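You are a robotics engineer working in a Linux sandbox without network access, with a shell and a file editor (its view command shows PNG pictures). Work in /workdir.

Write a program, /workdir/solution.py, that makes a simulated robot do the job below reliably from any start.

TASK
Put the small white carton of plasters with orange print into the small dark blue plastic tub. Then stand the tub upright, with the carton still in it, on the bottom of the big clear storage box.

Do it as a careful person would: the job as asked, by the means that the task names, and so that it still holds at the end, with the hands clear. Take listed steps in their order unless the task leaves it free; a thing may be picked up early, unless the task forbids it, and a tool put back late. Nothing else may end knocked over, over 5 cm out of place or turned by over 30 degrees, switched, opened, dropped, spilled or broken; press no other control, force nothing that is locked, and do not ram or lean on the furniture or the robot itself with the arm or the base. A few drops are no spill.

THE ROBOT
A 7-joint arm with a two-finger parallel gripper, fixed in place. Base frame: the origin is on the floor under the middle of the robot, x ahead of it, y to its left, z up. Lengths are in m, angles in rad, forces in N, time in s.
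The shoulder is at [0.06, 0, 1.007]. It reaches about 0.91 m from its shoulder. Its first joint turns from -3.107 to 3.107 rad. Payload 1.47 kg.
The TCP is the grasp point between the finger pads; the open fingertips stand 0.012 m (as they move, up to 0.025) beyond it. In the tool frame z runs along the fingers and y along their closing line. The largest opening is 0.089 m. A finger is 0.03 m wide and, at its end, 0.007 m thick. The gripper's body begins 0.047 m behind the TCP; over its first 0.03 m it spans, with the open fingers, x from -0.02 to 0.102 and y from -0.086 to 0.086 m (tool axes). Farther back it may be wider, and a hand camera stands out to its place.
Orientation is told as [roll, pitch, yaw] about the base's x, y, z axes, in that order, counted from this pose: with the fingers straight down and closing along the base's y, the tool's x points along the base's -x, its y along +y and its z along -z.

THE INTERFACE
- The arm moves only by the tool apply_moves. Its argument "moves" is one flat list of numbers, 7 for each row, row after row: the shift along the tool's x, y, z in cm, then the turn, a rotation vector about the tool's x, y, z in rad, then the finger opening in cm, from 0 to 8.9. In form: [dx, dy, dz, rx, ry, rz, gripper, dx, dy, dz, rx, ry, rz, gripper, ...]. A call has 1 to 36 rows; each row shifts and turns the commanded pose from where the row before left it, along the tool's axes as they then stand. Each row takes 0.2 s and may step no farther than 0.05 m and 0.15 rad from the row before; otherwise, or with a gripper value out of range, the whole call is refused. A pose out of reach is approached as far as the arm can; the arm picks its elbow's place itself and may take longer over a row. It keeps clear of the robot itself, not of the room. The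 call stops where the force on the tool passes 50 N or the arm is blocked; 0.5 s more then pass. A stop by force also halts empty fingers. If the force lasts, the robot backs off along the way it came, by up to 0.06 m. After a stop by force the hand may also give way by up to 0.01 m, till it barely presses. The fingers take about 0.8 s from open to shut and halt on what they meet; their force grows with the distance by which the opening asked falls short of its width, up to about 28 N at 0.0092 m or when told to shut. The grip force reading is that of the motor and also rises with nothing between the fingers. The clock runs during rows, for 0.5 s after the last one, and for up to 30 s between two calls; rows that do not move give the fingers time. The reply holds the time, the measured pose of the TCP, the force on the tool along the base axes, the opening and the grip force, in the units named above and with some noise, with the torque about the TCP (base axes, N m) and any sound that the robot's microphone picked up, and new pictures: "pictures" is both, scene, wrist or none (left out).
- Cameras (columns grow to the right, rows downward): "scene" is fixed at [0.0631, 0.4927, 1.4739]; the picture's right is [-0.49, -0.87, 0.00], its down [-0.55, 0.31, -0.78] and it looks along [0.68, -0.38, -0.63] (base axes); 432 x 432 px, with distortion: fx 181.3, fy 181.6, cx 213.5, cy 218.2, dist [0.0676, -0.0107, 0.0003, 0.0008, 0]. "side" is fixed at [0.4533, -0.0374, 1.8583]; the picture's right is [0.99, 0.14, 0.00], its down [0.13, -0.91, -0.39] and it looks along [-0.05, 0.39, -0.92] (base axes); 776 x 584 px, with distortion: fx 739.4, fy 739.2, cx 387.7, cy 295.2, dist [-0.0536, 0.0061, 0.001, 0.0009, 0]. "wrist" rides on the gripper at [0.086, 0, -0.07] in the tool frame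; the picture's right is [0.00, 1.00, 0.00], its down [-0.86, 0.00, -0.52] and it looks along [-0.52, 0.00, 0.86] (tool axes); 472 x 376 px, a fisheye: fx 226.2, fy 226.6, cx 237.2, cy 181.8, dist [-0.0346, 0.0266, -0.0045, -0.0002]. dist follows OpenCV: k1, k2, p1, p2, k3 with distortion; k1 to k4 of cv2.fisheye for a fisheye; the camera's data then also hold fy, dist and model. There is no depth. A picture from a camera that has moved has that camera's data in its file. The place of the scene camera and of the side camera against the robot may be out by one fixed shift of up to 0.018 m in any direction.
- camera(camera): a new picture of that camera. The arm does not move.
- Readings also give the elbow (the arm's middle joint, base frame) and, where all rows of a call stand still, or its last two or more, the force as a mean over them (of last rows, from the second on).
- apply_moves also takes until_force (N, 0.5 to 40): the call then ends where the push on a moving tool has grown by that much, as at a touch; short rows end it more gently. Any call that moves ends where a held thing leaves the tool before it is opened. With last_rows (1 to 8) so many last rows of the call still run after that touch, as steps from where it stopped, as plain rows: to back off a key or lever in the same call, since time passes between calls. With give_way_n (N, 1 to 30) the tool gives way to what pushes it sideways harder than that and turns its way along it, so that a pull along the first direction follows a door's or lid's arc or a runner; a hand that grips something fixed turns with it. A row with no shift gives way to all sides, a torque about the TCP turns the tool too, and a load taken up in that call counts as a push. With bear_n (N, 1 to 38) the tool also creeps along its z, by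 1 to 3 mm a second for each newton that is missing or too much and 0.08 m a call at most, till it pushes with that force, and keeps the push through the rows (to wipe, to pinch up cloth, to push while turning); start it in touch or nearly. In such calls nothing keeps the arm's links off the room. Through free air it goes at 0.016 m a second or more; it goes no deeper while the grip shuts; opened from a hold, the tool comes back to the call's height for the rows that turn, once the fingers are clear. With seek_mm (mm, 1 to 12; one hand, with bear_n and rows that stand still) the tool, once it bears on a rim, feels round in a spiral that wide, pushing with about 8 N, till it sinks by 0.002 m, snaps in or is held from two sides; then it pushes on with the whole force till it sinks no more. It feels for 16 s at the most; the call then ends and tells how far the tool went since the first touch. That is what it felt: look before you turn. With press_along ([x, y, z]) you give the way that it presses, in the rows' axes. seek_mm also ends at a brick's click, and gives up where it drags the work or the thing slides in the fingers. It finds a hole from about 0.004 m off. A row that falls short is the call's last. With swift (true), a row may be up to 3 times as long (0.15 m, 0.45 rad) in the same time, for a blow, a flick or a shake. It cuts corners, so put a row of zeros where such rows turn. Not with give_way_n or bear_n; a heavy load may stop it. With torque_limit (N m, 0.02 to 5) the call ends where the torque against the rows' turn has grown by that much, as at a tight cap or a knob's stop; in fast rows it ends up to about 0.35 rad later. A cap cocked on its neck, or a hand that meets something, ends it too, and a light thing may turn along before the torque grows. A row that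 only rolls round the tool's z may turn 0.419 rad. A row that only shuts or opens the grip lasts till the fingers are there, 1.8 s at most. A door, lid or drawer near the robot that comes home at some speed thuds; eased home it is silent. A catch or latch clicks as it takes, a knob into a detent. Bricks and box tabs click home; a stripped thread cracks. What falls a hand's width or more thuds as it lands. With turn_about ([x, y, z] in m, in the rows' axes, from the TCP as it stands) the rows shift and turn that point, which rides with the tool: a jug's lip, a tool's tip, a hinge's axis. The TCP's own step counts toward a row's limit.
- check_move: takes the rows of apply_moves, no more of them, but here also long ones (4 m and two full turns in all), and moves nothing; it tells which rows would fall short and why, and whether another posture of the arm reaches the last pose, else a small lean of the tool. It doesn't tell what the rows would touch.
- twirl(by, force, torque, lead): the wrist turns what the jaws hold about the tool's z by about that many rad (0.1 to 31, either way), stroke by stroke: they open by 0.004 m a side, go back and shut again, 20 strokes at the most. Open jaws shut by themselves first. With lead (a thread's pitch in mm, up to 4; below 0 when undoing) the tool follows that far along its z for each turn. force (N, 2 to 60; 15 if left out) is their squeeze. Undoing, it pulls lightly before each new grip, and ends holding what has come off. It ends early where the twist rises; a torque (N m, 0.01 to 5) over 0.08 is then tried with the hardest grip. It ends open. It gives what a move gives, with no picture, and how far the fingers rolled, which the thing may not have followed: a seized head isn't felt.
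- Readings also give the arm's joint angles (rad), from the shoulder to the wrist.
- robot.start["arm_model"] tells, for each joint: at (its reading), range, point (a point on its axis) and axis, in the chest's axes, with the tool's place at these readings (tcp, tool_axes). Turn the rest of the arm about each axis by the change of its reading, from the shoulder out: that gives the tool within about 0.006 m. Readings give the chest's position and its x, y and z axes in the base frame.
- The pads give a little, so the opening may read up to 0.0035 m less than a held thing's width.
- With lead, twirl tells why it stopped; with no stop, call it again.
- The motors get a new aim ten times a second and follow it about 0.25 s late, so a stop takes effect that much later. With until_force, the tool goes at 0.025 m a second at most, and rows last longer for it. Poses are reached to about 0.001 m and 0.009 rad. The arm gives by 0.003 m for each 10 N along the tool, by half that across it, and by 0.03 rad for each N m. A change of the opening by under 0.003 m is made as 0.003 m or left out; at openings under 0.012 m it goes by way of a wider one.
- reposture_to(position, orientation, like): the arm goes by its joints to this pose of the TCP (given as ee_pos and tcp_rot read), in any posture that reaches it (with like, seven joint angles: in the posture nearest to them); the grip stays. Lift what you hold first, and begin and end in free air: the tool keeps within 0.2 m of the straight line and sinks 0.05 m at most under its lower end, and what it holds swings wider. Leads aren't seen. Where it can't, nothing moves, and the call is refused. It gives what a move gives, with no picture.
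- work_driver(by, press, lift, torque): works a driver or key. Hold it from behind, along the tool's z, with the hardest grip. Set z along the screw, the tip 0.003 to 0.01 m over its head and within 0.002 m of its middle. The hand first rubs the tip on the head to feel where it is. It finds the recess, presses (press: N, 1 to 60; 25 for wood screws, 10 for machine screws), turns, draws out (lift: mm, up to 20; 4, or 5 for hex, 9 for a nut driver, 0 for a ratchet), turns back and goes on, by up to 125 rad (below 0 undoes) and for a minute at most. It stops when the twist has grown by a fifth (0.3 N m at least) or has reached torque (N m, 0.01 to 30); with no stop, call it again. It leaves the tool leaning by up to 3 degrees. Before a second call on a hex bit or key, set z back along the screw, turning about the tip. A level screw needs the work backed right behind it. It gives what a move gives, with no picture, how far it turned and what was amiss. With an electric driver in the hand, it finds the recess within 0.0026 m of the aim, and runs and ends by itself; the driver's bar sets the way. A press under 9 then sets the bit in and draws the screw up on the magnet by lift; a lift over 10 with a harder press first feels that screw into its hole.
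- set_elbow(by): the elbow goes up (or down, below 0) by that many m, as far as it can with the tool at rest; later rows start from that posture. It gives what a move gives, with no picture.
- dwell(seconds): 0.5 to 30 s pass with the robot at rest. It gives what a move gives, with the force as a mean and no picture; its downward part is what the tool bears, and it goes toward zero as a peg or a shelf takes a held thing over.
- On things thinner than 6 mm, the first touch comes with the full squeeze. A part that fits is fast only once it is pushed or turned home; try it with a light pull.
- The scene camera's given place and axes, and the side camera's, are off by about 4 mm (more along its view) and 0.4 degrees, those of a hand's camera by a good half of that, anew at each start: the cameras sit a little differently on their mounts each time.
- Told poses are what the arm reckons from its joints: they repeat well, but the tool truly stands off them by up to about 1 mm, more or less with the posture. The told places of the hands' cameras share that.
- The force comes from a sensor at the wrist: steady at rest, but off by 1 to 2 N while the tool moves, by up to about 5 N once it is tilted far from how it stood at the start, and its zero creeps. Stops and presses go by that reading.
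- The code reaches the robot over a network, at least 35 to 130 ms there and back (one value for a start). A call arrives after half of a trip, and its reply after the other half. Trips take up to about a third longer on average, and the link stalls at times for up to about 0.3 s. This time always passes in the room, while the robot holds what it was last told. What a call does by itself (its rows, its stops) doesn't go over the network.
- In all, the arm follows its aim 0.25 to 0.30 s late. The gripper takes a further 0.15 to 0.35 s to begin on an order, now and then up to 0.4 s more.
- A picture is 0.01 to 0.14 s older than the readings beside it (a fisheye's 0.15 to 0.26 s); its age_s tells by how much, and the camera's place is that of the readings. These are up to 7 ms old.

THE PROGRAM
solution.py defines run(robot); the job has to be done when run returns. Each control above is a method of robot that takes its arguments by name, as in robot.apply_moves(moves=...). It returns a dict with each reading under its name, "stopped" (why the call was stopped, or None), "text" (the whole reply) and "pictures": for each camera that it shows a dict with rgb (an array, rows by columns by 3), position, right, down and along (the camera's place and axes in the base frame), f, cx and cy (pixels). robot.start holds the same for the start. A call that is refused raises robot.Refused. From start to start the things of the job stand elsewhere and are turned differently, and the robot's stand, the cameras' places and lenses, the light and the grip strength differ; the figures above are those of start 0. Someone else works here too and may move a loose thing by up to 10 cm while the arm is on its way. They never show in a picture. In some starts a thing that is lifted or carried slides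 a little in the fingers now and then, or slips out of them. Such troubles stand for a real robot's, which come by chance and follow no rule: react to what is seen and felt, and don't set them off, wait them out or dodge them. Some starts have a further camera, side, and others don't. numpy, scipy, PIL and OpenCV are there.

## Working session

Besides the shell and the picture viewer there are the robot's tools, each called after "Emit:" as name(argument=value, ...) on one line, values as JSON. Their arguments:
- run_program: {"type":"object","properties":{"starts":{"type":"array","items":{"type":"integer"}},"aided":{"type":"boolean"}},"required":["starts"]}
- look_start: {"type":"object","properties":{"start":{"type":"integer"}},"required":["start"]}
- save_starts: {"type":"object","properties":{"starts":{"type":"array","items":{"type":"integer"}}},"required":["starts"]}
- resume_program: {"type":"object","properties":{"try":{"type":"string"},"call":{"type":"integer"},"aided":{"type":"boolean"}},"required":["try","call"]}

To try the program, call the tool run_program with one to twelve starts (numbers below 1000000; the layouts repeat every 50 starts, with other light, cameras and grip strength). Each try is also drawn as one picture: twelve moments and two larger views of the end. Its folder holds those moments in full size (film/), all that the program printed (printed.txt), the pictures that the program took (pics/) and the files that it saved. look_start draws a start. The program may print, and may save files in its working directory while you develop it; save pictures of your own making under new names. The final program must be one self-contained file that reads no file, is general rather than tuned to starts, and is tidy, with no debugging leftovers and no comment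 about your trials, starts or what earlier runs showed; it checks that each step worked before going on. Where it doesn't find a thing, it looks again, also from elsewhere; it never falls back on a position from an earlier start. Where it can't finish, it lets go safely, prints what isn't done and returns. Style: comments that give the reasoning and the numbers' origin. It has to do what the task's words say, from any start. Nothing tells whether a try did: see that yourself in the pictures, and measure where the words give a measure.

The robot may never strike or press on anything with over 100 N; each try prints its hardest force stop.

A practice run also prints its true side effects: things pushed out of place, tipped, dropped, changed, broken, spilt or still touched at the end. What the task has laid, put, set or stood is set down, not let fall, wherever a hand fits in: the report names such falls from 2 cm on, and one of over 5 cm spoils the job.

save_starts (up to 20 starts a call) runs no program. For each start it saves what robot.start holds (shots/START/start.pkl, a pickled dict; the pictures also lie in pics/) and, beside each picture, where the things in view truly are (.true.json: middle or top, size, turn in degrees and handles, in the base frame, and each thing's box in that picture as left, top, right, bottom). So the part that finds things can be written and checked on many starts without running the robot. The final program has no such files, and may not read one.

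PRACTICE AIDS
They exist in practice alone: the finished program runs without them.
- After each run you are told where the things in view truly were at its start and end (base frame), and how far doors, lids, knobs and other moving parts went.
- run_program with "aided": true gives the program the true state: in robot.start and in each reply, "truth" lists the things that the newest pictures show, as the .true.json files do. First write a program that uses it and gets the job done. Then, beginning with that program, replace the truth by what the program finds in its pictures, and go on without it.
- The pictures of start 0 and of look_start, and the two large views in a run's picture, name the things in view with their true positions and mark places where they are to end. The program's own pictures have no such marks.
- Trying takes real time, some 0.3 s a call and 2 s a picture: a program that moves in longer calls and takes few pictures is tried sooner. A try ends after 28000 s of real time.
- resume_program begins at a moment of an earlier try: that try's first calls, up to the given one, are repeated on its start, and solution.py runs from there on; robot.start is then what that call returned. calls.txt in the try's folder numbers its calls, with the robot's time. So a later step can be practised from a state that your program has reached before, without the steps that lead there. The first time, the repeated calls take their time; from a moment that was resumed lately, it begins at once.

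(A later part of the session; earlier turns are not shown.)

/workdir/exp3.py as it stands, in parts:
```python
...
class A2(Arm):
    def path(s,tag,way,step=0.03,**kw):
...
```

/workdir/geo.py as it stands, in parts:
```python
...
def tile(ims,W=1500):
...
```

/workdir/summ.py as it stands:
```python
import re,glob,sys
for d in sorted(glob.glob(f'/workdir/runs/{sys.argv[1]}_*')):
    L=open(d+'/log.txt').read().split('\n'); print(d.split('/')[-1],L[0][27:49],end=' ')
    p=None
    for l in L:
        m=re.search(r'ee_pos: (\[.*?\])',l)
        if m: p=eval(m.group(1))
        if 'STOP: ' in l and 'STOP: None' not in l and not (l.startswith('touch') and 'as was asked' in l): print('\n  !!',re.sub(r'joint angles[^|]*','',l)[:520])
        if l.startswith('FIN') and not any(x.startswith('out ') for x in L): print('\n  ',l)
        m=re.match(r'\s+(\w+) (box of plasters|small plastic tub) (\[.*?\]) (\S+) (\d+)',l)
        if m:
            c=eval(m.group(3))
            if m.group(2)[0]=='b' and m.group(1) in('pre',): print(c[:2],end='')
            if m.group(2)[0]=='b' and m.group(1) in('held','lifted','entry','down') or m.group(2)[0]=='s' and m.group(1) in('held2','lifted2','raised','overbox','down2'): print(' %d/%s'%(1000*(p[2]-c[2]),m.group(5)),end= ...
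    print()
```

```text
start 156: the program ran to its end; ended at 58 s after 35 calls; force stops 0; side effects: none; picture: runs/007_start156/film.png
truly, at the start (base frame, m): box of plasters middle [0.262, 0.286, 0.812], turned 4.0 degrees; small plastic tub middle [0.44, 0.282, 0.805], turned -4.0 degrees; storage box top [0.497, 0.499, 0.764], turned -1.0 degrees; face mask middle [0.445, 0.071, 0.78], its own corners [[0.438, 0.139, 0.778], [0.519, 0.027, 0.778], [0.377, 0.007, 0.774], [0.418, 0.14, 0.782]], 100% lying open; face mask middle [0.327, 0.043, 0.782], its own corners [[0.41, 0.034, 0.782], [0.303, -0.041, 0.779], [0.258, 0.108, 0.779], [0.393, 0.077, 0.785]], 100% lying open; face mask middle [0.358, 0.065, 0.775], its own corners [[0.297, 0.031, 0.771], [0.434, 0.023, 0.768], [0.38, 0.155, 0.786], [0.281, 0.063, 0.772]], 100% lying open; face mask middle [0.574, 0.039, 0.794], its own corners [[0.632, 0.07, 0.796], [0.576, -0.042, 0.768], [0.484, 0.062, 0.801], [0.615, 0.108, 0.798]], 100% lying open; face mask middle [0.479, 0.074, 0.776], its own corners [[0.413, 0.108, 0.786], [0.466, -0.011, 0.761], [0.57, 0.101, 0.786], [0.423, 0.129, 0.782]], 100% lying open; face mask middle [0.256, 0.053, 0.761], its own corners [[0.193, 0.029, 0.751], [0.312, -0.015, 0.765], [0.291, 0.139, 0.764], [0.187, 0.059, 0.734]], 100% lying open; face mask middle [0.398, 0.143, 0.763], its own corners [[0.401, 0.219, 0.761], [0.481, 0.114, 0.761], [0.33, 0.076, 0.766], [0.372, 0.216, 0.761]], 100% lying open; face mask middle [0.565, 0.12, 0.796], its own corners [[0.643, 0.093, 0.794], [0.524, 0.046, 0.781], [0.51, 0.199, 0.807], [0.635, 0.128, 0.797]], 100% lying open; face mask middle [0.427, 0.127, 0.771], its own corners [[0.354, 0.118, 0.767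], [0.47, 0.202, 0.779], [0.493, 0.061, 0.766], [0.36, 0.094, 0.767]], 100% lying open; face mask middle [0.569, 0.039, 0.781], its own corners [[0.514, 0.088, 0.793], [0.55, -0.042, 0.763], [0.661, 0.045, 0.779], [0.545, 0.102, 0.8]], 100% lying open; face mask middle [0.289, 0.156, 0.774], its own corners [[0.214, 0.155, 0.761], [0.329, 0.23, 0.772], [0.358, 0.091, 0.788], [0.224, 0.13, 0.764]], 100% lying open; face mask middle [0.371, 0.17, 0.772], its own corners [[0.435, 0.21, 0.762], [0.302, 0.222, 0.761], [0.354, 0.076, 0.772], [0.441, 0.192, 0.782]], 100% lying open; face mask middle [0.457, 0.121, 0.765], its own corners [[0.436, 0.049, 0.764], [0.54, 0.139, 0.765], [0.413, 0.205, 0.762], [0.411, 0.063, 0.766]], 100% lying open
truly, at the end (base frame, m): box of plasters middle [0.497, 0.484, 0.819], turned 3.0 degrees; small plastic tub middle [0.458, 0.504, 0.809], turned -4.0 degrees; storage box top [0.497, 0.499, 0.764], turned -1.0 degrees; left box latch middle [0.25, 0.502, 0.972], turned to 150.1 degrees (shut 0.0, open 150.0); storage box middle [0.497, 0.499, 0.882], turned -1.0 degrees; right box latch middle [0.737, 0.496, 0.968], turned to 176.0 degrees (shut 0.0, open 150.0); storage box lid middle [0.501, 0.753, 0.907], turned -1.0 degrees; face mask middle [0.63, 0.249, 0.787], its own corners [[0.687, 0.202, 0.78], [0.625, 0.333, 0.804], [0.543, 0.217, 0.787], [0.68, 0.193, 0.782]], 100% lying open; face mask middle [0.604, 0.247, 0.762], its own corners [[0.549, 0.193, 0.761], [0.571, 0.329, 0.765], [0.698, 0.24, 0.762], [0.58, 0.172, 0.761]], 100% lying open; face mask middle [0.637, 0.27, 0.802], its own corners [[0.566, 0.301, 0.8], [0.647, 0.185, 0.811], [0.726, 0.303, 0.789], [0.59, 0.326, 0.803]], 100% lying open; face mask middle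 [0.678, 0.262, 0.776], its own corners [[0.688, 0.192, 0.781], [0.593, 0.282, 0.788], [0.736, 0.334, 0.761], [0.711, 0.193, 0.779]], 100% lying open; face mask middle [0.579, 0.2, 0.767], its own corners [[0.533, 0.138, 0.767], [0.668, 0.188, 0.765], [0.549, 0.288, 0.766], [0.515, 0.152, 0.77]], 100% lying open; face mask middle [0.603, 0.212, 0.794], its own corners [[0.602, 0.285, 0.799], [0.519, 0.188, 0.797], [0.668, 0.143, 0.793], [0.624, 0.285, 0.796]], 100% lying open; face mask middle [0.289, 0.156, 0.774], its own corners [[0.214, 0.155, 0.761], [0.329, 0.23, 0.772], [0.358, 0.091, 0.788], [0.224, 0.13, 0.764]], 100% lying open; power strip middle [0.723, 0.456, 0.773], turned -5.0 degrees; face mask middle [0.62, 0.238, 0.773], its own corners [[0.648, 0.31, 0.768], [0.684, 0.176, 0.767], [0.532, 0.207, 0.779], [0.618, 0.314, 0.769]], 100% lying open
truly, parts that move: left box latch turns from 0 (shut) to 150 (open) degrees: 150.1 at the start, 150.1 to 150.1 on the way, 150.1 at the end; right box latch turns from 0 (shut) to 150 (open) degrees: 176 at the start, 176 to 176 on the way, 176 at the end; power strip switch turns from -12 (shut) to 12 (open) degrees: -12 at the start, -12 to -12 on the way, -12 at the end

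start 157: the program ran to its end; ended at 59 s after 35 calls; force stops 0; side effects: none; picture: runs/007_start157/film.png
truly, at the start (base frame, m): box of plasters middle [0.293, 0.232, 0.812], turned 177.0 degrees; small plastic tub middle [0.49, 0.232, 0.805], turned -4.0 degrees; storage box top [0.547, 0.449, 0.764], turned -1.0 degrees; face mask middle [0.408, 0.015, 0.775], its own corners [[0.347, -0.019, 0.771], [0.484, -0.027, 0.768], [0.43, 0.105, 0.786], [0.331, 0.013, 0.772]], 100% lying open; face mask middle [0.377, -0.007, 0.782], its own corners [[0.46, -0.016, 0.782], [0.353, -0.091, 0.779], [0.308, 0.058, 0.779], [0.443, 0.027, 0.785]], 100% lying open; face mask middle [0.339, 0.106, 0.774], its own corners [[0.264, 0.105, 0.761], [0.379, 0.18, 0.772], [0.408, 0.041, 0.788], [0.274, 0.08, 0.764]], 100% lying open; face mask middle [0.421, 0.12, 0.772], its own corners [[0.485, 0.16, 0.762], [0.352, 0.172, 0.761], [0.404, 0.026, 0.772], [0.491, 0.142, 0.782]], 100% lying open; face mask middle [0.495, 0.021, 0.78], its own corners [[0.488, 0.089, 0.778], [0.569, -0.023, 0.778], [0.427, -0.043, 0.774], [0.468, 0.09, 0.782]], 100% lying open; face mask middle [0.448, 0.093, 0.763], its own corners [[0.451, 0.169, 0.761], [0.531, 0.064, 0.761], [0.38, 0.026, 0.766], [0.422, 0.166, 0.761]], 100% lying open; face mask middle [0.477, 0.077, 0.771], its own corners [[0.404, 0.068, 0.767], [0.52, 0.152, 0.779], [0.543, 0.011, 0.766], [0.41, 0.044, 0.767]], 100% lying open; face mask middle [0.306, 0.003, 0.761], its own corners [[0.243, -0.021, 0.751], [0.362, -0.065, 0.765], [0.341, 0.089, 0.764], [0.237, 0.009, 0.734]], 100% lying open; face mask middle [0.615, 0.07, 0.796], its own corners [[0.693, 0.043, 0.794], [0.574, -0.004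, 0.781], [0.56, 0.149, 0.807], [0.685, 0.078, 0.797]], 100% lying open; face mask middle [0.529, 0.024, 0.776], its own corners [[0.463, 0.058, 0.786], [0.516, -0.061, 0.761], [0.62, 0.051, 0.786], [0.473, 0.079, 0.782]], 100% lying open; face mask middle [0.507, 0.071, 0.765], its own corners [[0.486, -0.001, 0.764], [0.59, 0.089, 0.765], [0.463, 0.155, 0.762], [0.461, 0.013, 0.766]], 100% lying open; face mask middle [0.624, -0.011, 0.794], its own corners [[0.682, 0.02, 0.796], [0.626, -0.092, 0.768], [0.534, 0.012, 0.801], [0.665, 0.058, 0.798]], 100% lying open; face mask middle [0.636, 0.113, 0.776], its own corners [[0.69, 0.166, 0.779], [0.554, 0.133, 0.777], [0.64, 0.018, 0.767], [0.698, 0.141, 0.781]], 100% lying open
truly, at the end (base frame, m): box of plasters middle [0.544, 0.436, 0.819], turned -177.0 degrees; small plastic tub middle [0.503, 0.454, 0.809], turned -3.0 degrees; left box latch middle [0.3, 0.452, 0.972], turned to 150.1 degrees (shut 0.0, open 150.0); storage box middle [0.547, 0.449, 0.882], turned -1.0 degrees; right box latch middle [0.787, 0.446, 0.968], turned to 176.0 degrees (shut 0.0, open 150.0); storage box lid middle [0.551, 0.703, 0.907], turned -1.0 degrees; face mask middle [0.68, 0.199, 0.787], its own corners [[0.737, 0.152, 0.78], [0.675, 0.283, 0.804], [0.593, 0.167, 0.787], [0.73, 0.143, 0.782]], 100% lying open; face mask middle [0.654, 0.197, 0.762], its own corners [[0.599, 0.143, 0.761], [0.621, 0.279, 0.765], [0.748, 0.19, 0.762], [0.63, 0.122, 0.761]], 100% lying open; face mask middle [0.687, 0.22, 0.802], its own corners [[0.616, 0.251, 0.8], [0.697, 0.135, 0.811], [0.776, 0.253, 0.789], [0.64, 0.276, 0.803]], 100% lying open; power strip switch middle [0.768, 0.346, 0.787], turned to -12.0 degrees (shut -12.0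, open 12.0); face mask middle [0.728, 0.212, 0.776], its own corners [[0.738, 0.142, 0.781], [0.643, 0.232, 0.788], [0.786, 0.284, 0.761], [0.761, 0.143, 0.779]], 100% lying open; face mask middle [0.629, 0.15, 0.767], its own corners [[0.583, 0.088, 0.767], [0.718, 0.138, 0.765], [0.599, 0.238, 0.766], [0.565, 0.102, 0.77]], 100% lying open; face mask middle [0.742, 0.219, 0.768], its own corners [[0.814, 0.204, 0.761], [0.718, 0.301, 0.766], [0.662, 0.17, 0.781], [0.801, 0.171, 0.765]], 100% lying open; face mask middle [0.653, 0.162, 0.794], its own corners [[0.652, 0.235, 0.799], [0.569, 0.138, 0.797], [0.718, 0.093, 0.793], [0.674, 0.235, 0.796]], 100% lying open; power strip middle [0.773, 0.406, 0.773], turned -5.0 degrees; face mask middle [0.339, 0.106, 0.774], its own corners [[0.264, 0.105, 0.761], [0.379, 0.18, 0.772], [0.408, 0.041, 0.788], [0.274, 0.08, 0.764]], 100% lying open
truly, parts that move: left box latch turns from 0 (shut) to 150 (open) degrees: 150.1 at the start, 150.1 to 150.1 on the way, 150.1 at the end; right box latch turns from 0 (shut) to 150 (open) degrees: 176 at the start, 176 to 176 on the way, 176 at the end; power strip switch turns from -12 (shut) to 12 (open) degrees: -12 at the start, -12 to -12 on the way, -12 at the end

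start 202: the program ran to its end; ended at 59 s after 35 calls; force stops 0; side effects: none; picture: runs/007_start202/film.png
truly, at the start (base frame, m): box of plasters middle [0.367, 0.217, 0.812], turned 172.0 degrees; small plastic tub middle [0.54, 0.232, 0.805], turned -4.0 degrees; storage box top [0.597, 0.449, 0.764], turned -1.0 degrees; face mask middle [0.458, 0.015, 0.775], its own corners [[0.397, -0.019, 0.771], [0.534, -0.027, 0.768], [0.48, 0.105, 0.786], [0.381, 0.013, 0.772]], 100% lying open; face mask middle [0.389, 0.106, 0.774], its own corners [[0.314, 0.105, 0.761], [0.429, 0.18, 0.772], [0.458, 0.041, 0.788], [0.324, 0.08, 0.764]], 100% lying open; face mask middle [0.427, -0.007, 0.782], its own corners [[0.51, -0.016, 0.782], [0.403, -0.091, 0.779], [0.358, 0.058, 0.779], [0.493, 0.027, 0.785]], 100% lying open; face mask middle [0.471, 0.12, 0.772], its own corners [[0.535, 0.16, 0.762], [0.402, 0.172, 0.761], [0.454, 0.026, 0.772], [0.541, 0.142, 0.782]], 100% lying open; face mask middle [0.498, 0.093, 0.763], its own corners [[0.501, 0.169, 0.761], [0.581, 0.064, 0.761], [0.43, 0.026, 0.766], [0.472, 0.166, 0.761]], 100% lying open; face mask middle [0.545, 0.021, 0.78], its own corners [[0.538, 0.089, 0.778], [0.619, -0.023, 0.778], [0.477, -0.043, 0.774], [0.518, 0.09, 0.782]], 100% lying open; face mask middle [0.527, 0.077, 0.771], its own corners [[0.454, 0.068, 0.767], [0.57, 0.152, 0.779], [0.593, 0.011, 0.766], [0.46, 0.044, 0.767]], 100% lying open; face mask middle [0.356, 0.003, 0.761], its own corners [[0.293, -0.021, 0.751], [0.412, -0.065, 0.765], [0.391, 0.089, 0.764], [0.287, 0.009, 0.734]], 100% lying open; face mask middle [0.665, 0.07, 0.796], its own corners [[0.743, 0.043, 0.794], [0.624, -0.004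, 0.781], [0.61, 0.149, 0.807], [0.735, 0.078, 0.797]], 100% lying open; face mask middle [0.557, 0.071, 0.765], its own corners [[0.536, -0.001, 0.764], [0.64, 0.089, 0.765], [0.513, 0.155, 0.762], [0.511, 0.013, 0.766]], 100% lying open; face mask middle [0.579, 0.024, 0.776], its own corners [[0.513, 0.058, 0.786], [0.566, -0.061, 0.761], [0.67, 0.051, 0.786], [0.523, 0.079, 0.782]], 100% lying open; face mask middle [0.674, -0.011, 0.794], its own corners [[0.732, 0.02, 0.796], [0.676, -0.092, 0.768], [0.584, 0.012, 0.801], [0.715, 0.058, 0.798]], 100% lying open; face mask middle [0.686, 0.113, 0.776], its own corners [[0.74, 0.166, 0.779], [0.604, 0.133, 0.777], [0.69, 0.018, 0.767], [0.748, 0.141, 0.781]], 100% lying open
truly, at the end (base frame, m): box of plasters middle [0.594, 0.435, 0.819], turned -176.0 degrees; small plastic tub middle [0.554, 0.453, 0.809], turned -3.0 degrees; left box latch middle [0.35, 0.452, 0.972], turned to 150.1 degrees (shut 0.0, open 150.0); storage box middle [0.597, 0.449, 0.882], turned -1.0 degrees; right box latch middle [0.837, 0.446, 0.968], turned to 176.0 degrees (shut 0.0, open 150.0); storage box lid middle [0.601, 0.703, 0.907], turned -1.0 degrees; face mask middle [0.73, 0.199, 0.787], its own corners [[0.787, 0.152, 0.78], [0.725, 0.283, 0.804], [0.643, 0.167, 0.787], [0.78, 0.143, 0.782]], 100% lying open; face mask middle [0.704, 0.197, 0.762], its own corners [[0.649, 0.143, 0.761], [0.671, 0.279, 0.765], [0.798, 0.19, 0.762], [0.68, 0.122, 0.761]], 100% lying open; face mask middle [0.737, 0.22, 0.802], its own corners [[0.666, 0.251, 0.8], [0.747, 0.135, 0.811], [0.826, 0.253, 0.789], [0.69, 0.276, 0.803]], 100% lying open; face mask middle [0.778, 0.212, 0.776], its own corners [[0.788, 0.142, 0.781], [0.693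, 0.232, 0.788], [0.836, 0.284, 0.761], [0.811, 0.143, 0.779]], 100% lying open; face mask middle [0.679, 0.15, 0.767], its own corners [[0.633, 0.088, 0.767], [0.768, 0.138, 0.765], [0.649, 0.238, 0.766], [0.615, 0.102, 0.77]], 100% lying open; face mask middle [0.703, 0.162, 0.794], its own corners [[0.702, 0.235, 0.799], [0.619, 0.138, 0.797], [0.768, 0.093, 0.793], [0.724, 0.235, 0.796]], 100% lying open; face mask middle [0.792, 0.219, 0.768], its own corners [[0.864, 0.204, 0.761], [0.768, 0.301, 0.766], [0.712, 0.17, 0.781], [0.851, 0.171, 0.765]], 100% lying open; face mask middle [0.389, 0.106, 0.774], its own corners [[0.314, 0.105, 0.761], [0.429, 0.18, 0.772], [0.458, 0.041, 0.788], [0.324, 0.08, 0.764]], 100% lying open; power strip middle [0.823, 0.406, 0.773], turned -5.0 degrees; face mask middle [0.72, 0.188, 0.773], its own corners [[0.748, 0.26, 0.768], [0.784, 0.126, 0.767], [0.632, 0.157, 0.779], [0.718, 0.264, 0.769]], 100% lying open
truly, parts that move: left box latch turns from 0 (shut) to 150 (open) degrees: 150.1 at the start, 150.1 to 150.1 on the way, 150.1 at the end; right box latch turns from 0 (shut) to 150 (open) degrees: 176 at the start, 176 to 176 on the way, 176 at the end

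start 206: the program ran to its end; ended at 42 s after 27 calls; force stops 0; side effects: none; picture: runs/007_start206/film.png
truly, at the start (base frame, m): box of plasters middle [0.262, 0.286, 0.812], turned 4.0 degrees; small plastic tub middle [0.44, 0.282, 0.805], turned -4.0 degrees; storage box top [0.497, 0.499, 0.764], turned -1.0 degrees; left box latch middle [0.25, 0.502, 0.972], turned to 150.1 degrees (shut 0.0, open 150.0); storage box middle [0.497, 0.499, 0.882], turned -1.0 degrees; face mask middle [0.289, 0.156, 0.774], its own corners [[0.214, 0.155, 0.761], [0.329, 0.23, 0.772], [0.358, 0.091, 0.788], [0.224, 0.13, 0.764]], 100% lying open; face mask middle [0.371, 0.17, 0.772], its own corners [[0.435, 0.21, 0.762], [0.302, 0.222, 0.761], [0.354, 0.076, 0.772], [0.441, 0.192, 0.782]], 100% lying open; face mask middle [0.398, 0.143, 0.763], its own corners [[0.401, 0.219, 0.761], [0.481, 0.114, 0.761], [0.33, 0.076, 0.766], [0.372, 0.216, 0.761]], 100% lying open; face mask middle [0.427, 0.127, 0.771], its own corners [[0.354, 0.118, 0.767], [0.47, 0.202, 0.779], [0.493, 0.061, 0.766], [0.36, 0.094, 0.767]], 100% lying open; face mask middle [0.457, 0.121, 0.765], its own corners [[0.436, 0.049, 0.764], [0.54, 0.139, 0.765], [0.413, 0.205, 0.762], [0.411, 0.063, 0.766]], 100% lying open
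truly, at the end (base frame, m): box of plasters middle [0.477, 0.26, 0.815], turned 3.0 degrees; small plastic tub middle [0.438, 0.28, 0.805], turned -5.0 degrees; storage box top [0.497, 0.499, 0.764], turned -1.0 degrees; face mask middle [0.427, 0.127, 0.771], its own corners [[0.354, 0.118, 0.767], [0.47, 0.202, 0.779], [0.493, 0.061, 0.766], [0.36, 0.094, 0.767]], 100% lying open; face mask middle [0.371, 0.17, 0.772], its own corners [[0.435, 0.21, 0.762], [0.302, 0.222, 0.761], [0.354, 0.076, 0.772], [0.441, 0.192, 0.782]], 100% lying open; face mask middle [0.289, 0.156, 0.774], its own corners [[0.214, 0.155, 0.761], [0.329, 0.23, 0.772], [0.358, 0.091, 0.788], [0.224, 0.13, 0.764]], 100% lying open; face mask middle [0.457, 0.121, 0.765], its own corners [[0.436, 0.049, 0.764], [0.54, 0.139, 0.765], [0.413, 0.205, 0.762], [0.411, 0.063, 0.766]], 100% lying open; face mask middle [0.398, 0.143, 0.763], its own corners [[0.401, 0.219, 0.761], [0.481, 0.114, 0.761], [0.33, 0.076, 0.766], [0.372, 0.216, 0.761]], 100% lying open; face mask middle [0.565, 0.12, 0.796], its own corners [[0.643, 0.093, 0.794], [0.524, 0.046, 0.781], [0.51, 0.199, 0.807], [0.635, 0.128, 0.797]], 100% lying open; face mask middle [0.358, 0.065, 0.775], its own corners [[0.297, 0.031, 0.771], [0.434, 0.023, 0.768], [0.38, 0.155, 0.786], [0.281, 0.063, 0.772]], 100% lying open; face mask middle [0.586, 0.163, 0.776], its own corners [[0.64, 0.216, 0.779], [0.504, 0.183, 0.777], [0.59, 0.068, 0.767], [0.648, 0.191, 0.781]], 100% lying open; face mask middle [0.445, 0.071, 0.78], its own corners [[0.438, 0.139, 0.778], [0.519, 0.027, 0.778], [0.377, 0.007, 0.774], [0.418, 0.14, 0.782]], 100% lying open; face mask middle [0.603, 0.212, 0.794], its own corners [[0.602, 0.285, 0.799], [0.519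, 0.188, 0.797], [0.668, 0.143, 0.793], [0.624, 0.285, 0.796]], 100% lying open; face mask middle [0.479, 0.074, 0.776], its own corners [[0.413, 0.108, 0.786], [0.466, -0.011, 0.761], [0.57, 0.101, 0.786], [0.423, 0.129, 0.782]], 100% lying open; face mask middle [0.615, 0.163, 0.786], its own corners [[0.677, 0.205, 0.778], [0.621, 0.079, 0.785], [0.522, 0.182, 0.79], [0.661, 0.221, 0.778]], 100% lying open; face mask middle [0.63, 0.249, 0.787], its own corners [[0.687, 0.202, 0.78], [0.625, 0.333, 0.804], [0.543, 0.217, 0.787], [0.68, 0.193, 0.782]], 100% lying open
truly, parts that move: left box latch turns from 0 (shut) to 150 (open) degrees: 150.1 at the start, 150.1 to 150.1 on the way, 150.1 at the end

start 207: the program ran to its end; ended at 60 s after 35 calls; force stops 0; side effects: none; picture: runs/007_start207/film.png
truly, at the start (base frame, m): box of plasters middle [0.293, 0.232, 0.812], turned 177.0 degrees; small plastic tub middle [0.49, 0.232, 0.805], turned -4.0 degrees; storage box top [0.547, 0.449, 0.764], turned -1.0 degrees; left box latch middle [0.3, 0.452, 0.972], turned to 150.1 degrees (shut 0.0, open 150.0); storage box middle [0.547, 0.449, 0.882], turned -1.0 degrees; storage box lid middle [0.551, 0.703, 0.907], turned -1.0 degrees
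truly, at the end (base frame, m): box of plasters middle [0.544, 0.436, 0.819], turned -177.0 degrees; small plastic tub middle [0.504, 0.454, 0.809], turned -4.0 degrees; left box latch middle [0.3, 0.452, 0.972], turned to 150.1 degrees (shut 0.0, open 150.0); storage box middle [0.547, 0.449, 0.882], turned -1.0 degrees; right box latch middle [0.787, 0.446, 0.968], turned to 176.0 degrees (shut 0.0, open 150.0); storage box lid middle [0.551, 0.703, 0.907], turned -1.0 degrees; face mask middle [0.68, 0.199, 0.787], its own corners [[0.737, 0.152, 0.78], [0.675, 0.283, 0.804], [0.593, 0.167, 0.787], [0.73, 0.143, 0.782]], 100% lying open; face mask middle [0.654, 0.197, 0.762], its own corners [[0.599, 0.143, 0.761], [0.621, 0.279, 0.765], [0.748, 0.19, 0.762], [0.63, 0.122, 0.761]], 100% lying open; face mask middle [0.687, 0.22, 0.802], its own corners [[0.616, 0.251, 0.8], [0.697, 0.135, 0.811], [0.776, 0.253, 0.789], [0.64, 0.276, 0.803]], 100% lying open; power strip switch middle [0.768, 0.346, 0.787], turned to -12.0 degrees (shut -12.0, open 12.0); face mask middle [0.728, 0.212, 0.776], its own corners [[0.738, 0.142, 0.781], [0.643, 0.232, 0.788], [0.786, 0.284, 0.761], [0.761, 0.143, 0.779]], 100% lying open; face mask middle [0.629, 0.15, 0.767], its own corners [[0.583, 0.088, 0.767], [0.718, 0.138, 0.765], [0.599, 0.238, 0.766], [0.565, 0.102, 0.77]], 100% lying open; face mask middle [0.653, 0.162, 0.794], its own corners [[0.652, 0.235, 0.799], [0.569, 0.138, 0.797], [0.718, 0.093, 0.793], [0.674, 0.235, 0.796]], 100% lying open; face mask middle [0.742, 0.219, 0.768], its own corners [[0.814, 0.204, 0.761], [0.718, 0.301, 0.766], [0.662, 0.17, 0.781], [0.801, 0.171, 0.765]], 100% lying open; face mask middle [0.339, 0.106, 0.774], its own corners [[0.264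, 0.105, 0.761], [0.379, 0.18, 0.772], [0.408, 0.041, 0.788], [0.274, 0.08, 0.764]], 100% lying open; power strip middle [0.773, 0.406, 0.773], turned -5.0 degrees
truly, parts that move: left box latch turns from 0 (shut) to 150 (open) degrees: 150.1 at the start, 150.1 to 150.1 on the way, 150.1 at the end; right box latch turns from 0 (shut) to 150 (open) degrees: 176 at the start, 176 to 176 on the way, 176 at the end; power strip switch turns from -12 (shut) to 12 (open) degrees: -12 at the start, -12 to -12 on the way, -12 at the end
```

```bash
cd /workdir; python3 summ.py 007
```

```text
007_start102 [0.367, 0.217, 0.812], [0.367, 0.217][0.367, 0.217] 30/1 29/0 29/0 36/0 35/0 39/3
007_start106 [0.262, 0.286, 0.812], [0.262, 0.286][0.262, 0.286] 30/0 30/0 29/0 34/0 35/0 34/0
007_start107 [0.293, 0.232, 0.812], [0.293, 0.232][0.293, 0.232] 29/0 29/1 29/0 35/0 34/0 34/0
007_start152 [0.367, 0.217, 0.812], [0.367, 0.217][0.367, 0.217] 33/1 33/0 30/0 34/1 34/0 37/2
007_start156 [0.262, 0.286, 0.812], [0.262, 0.286][0.262, 0.286] 30/0 37/0 36/0 34/0 35/0 41/0
007_start157 [0.293, 0.232, 0.812], [0.293, 0.232][0.293, 0.232] 32/1 33/0 32/0 35/0 35/0 42/5
007_start202 [0.367, 0.217, 0.812], [0.367, 0.217][0.367, 0.217] 29/0 29/0 29/0 34/0 38/3 40/4
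007_start206 [0.262, 0.286, 0.812], [0.262, 0.286][0.262, 0.286] 29/1 29/0 29/0
  !! lift2 [0.4109 0.1749 0.961 ] STOP: stopped in row 6: the held thing left the tool; the commanded pose is now the measured one time_s: 39.0 | ee_pos: [0.4113, 0.2107, 0.8969] | tcp_rot: [0.091, 0.0, -0.07] | ft_force: [0.1, -0.1, 0.0] | moment: [0.0, 0.03, -0.01] | width: 0.0 | grasp_force: 16.5 | | stopped in row 6: the held thing left the tool; the commanded pose is now the measured one

   FIN [('box of plasters', [0.477, 0.26, 0.815], 3.0, 0, [0.763, 0.868]), ('small plastic tub', [0.438, 0.28, 0.805], -5.0, 0, [0.76, 0.851])]

007_start207 [0.293, 0.232, 0.812], [0.293, 0.232][0.293, 0.232] 29/0 28/0 28/0 35/0 38/3 38/3
007_start52 [0.367, 0.217, 0.812], [0.367, 0.217][0.367, 0.217] 29/0 29/0 29/0 34/0 34/0 34/0
007_start56 [0.262, 0.286, 0.812], [0.262, 0.286][0.262, 0.286] 30/1 29/0 30/1 36/0 36/0 35/0
007_start57 [0.293, 0.232, 0.812], [0.293, 0.232][0.293, 0.232] 30/0 30/0 29/0 35/0 35/0 36/0
```

```bash
cd /workdir
python3 - <<'E'
import sys,glob; sys.path.insert(0,'/workdir')
from geo import *
ims=[]
for d in sorted(glob.glob('/workdir/runs/00[67]_*'))[::3]:
    L=pickle.load(open(d+'/log.pkl','rb')); D={t:o for t,c,o in L}
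    for t in ('over','pre','put'):
        ims.append(cv2.resize(D[t]['pictures']['wrist']['rgb'][:,:,::-1],None,fx=0.7,fy=0.7,interpolation=cv2.INTER_AREA))
ims=ims[:18]
cv2.imwrite('/workdir/v/a.png',tile([np.vstack(ims[i:i+3]) for i in range(0,15,3)],1700))
E
```

```text
(no output)
```

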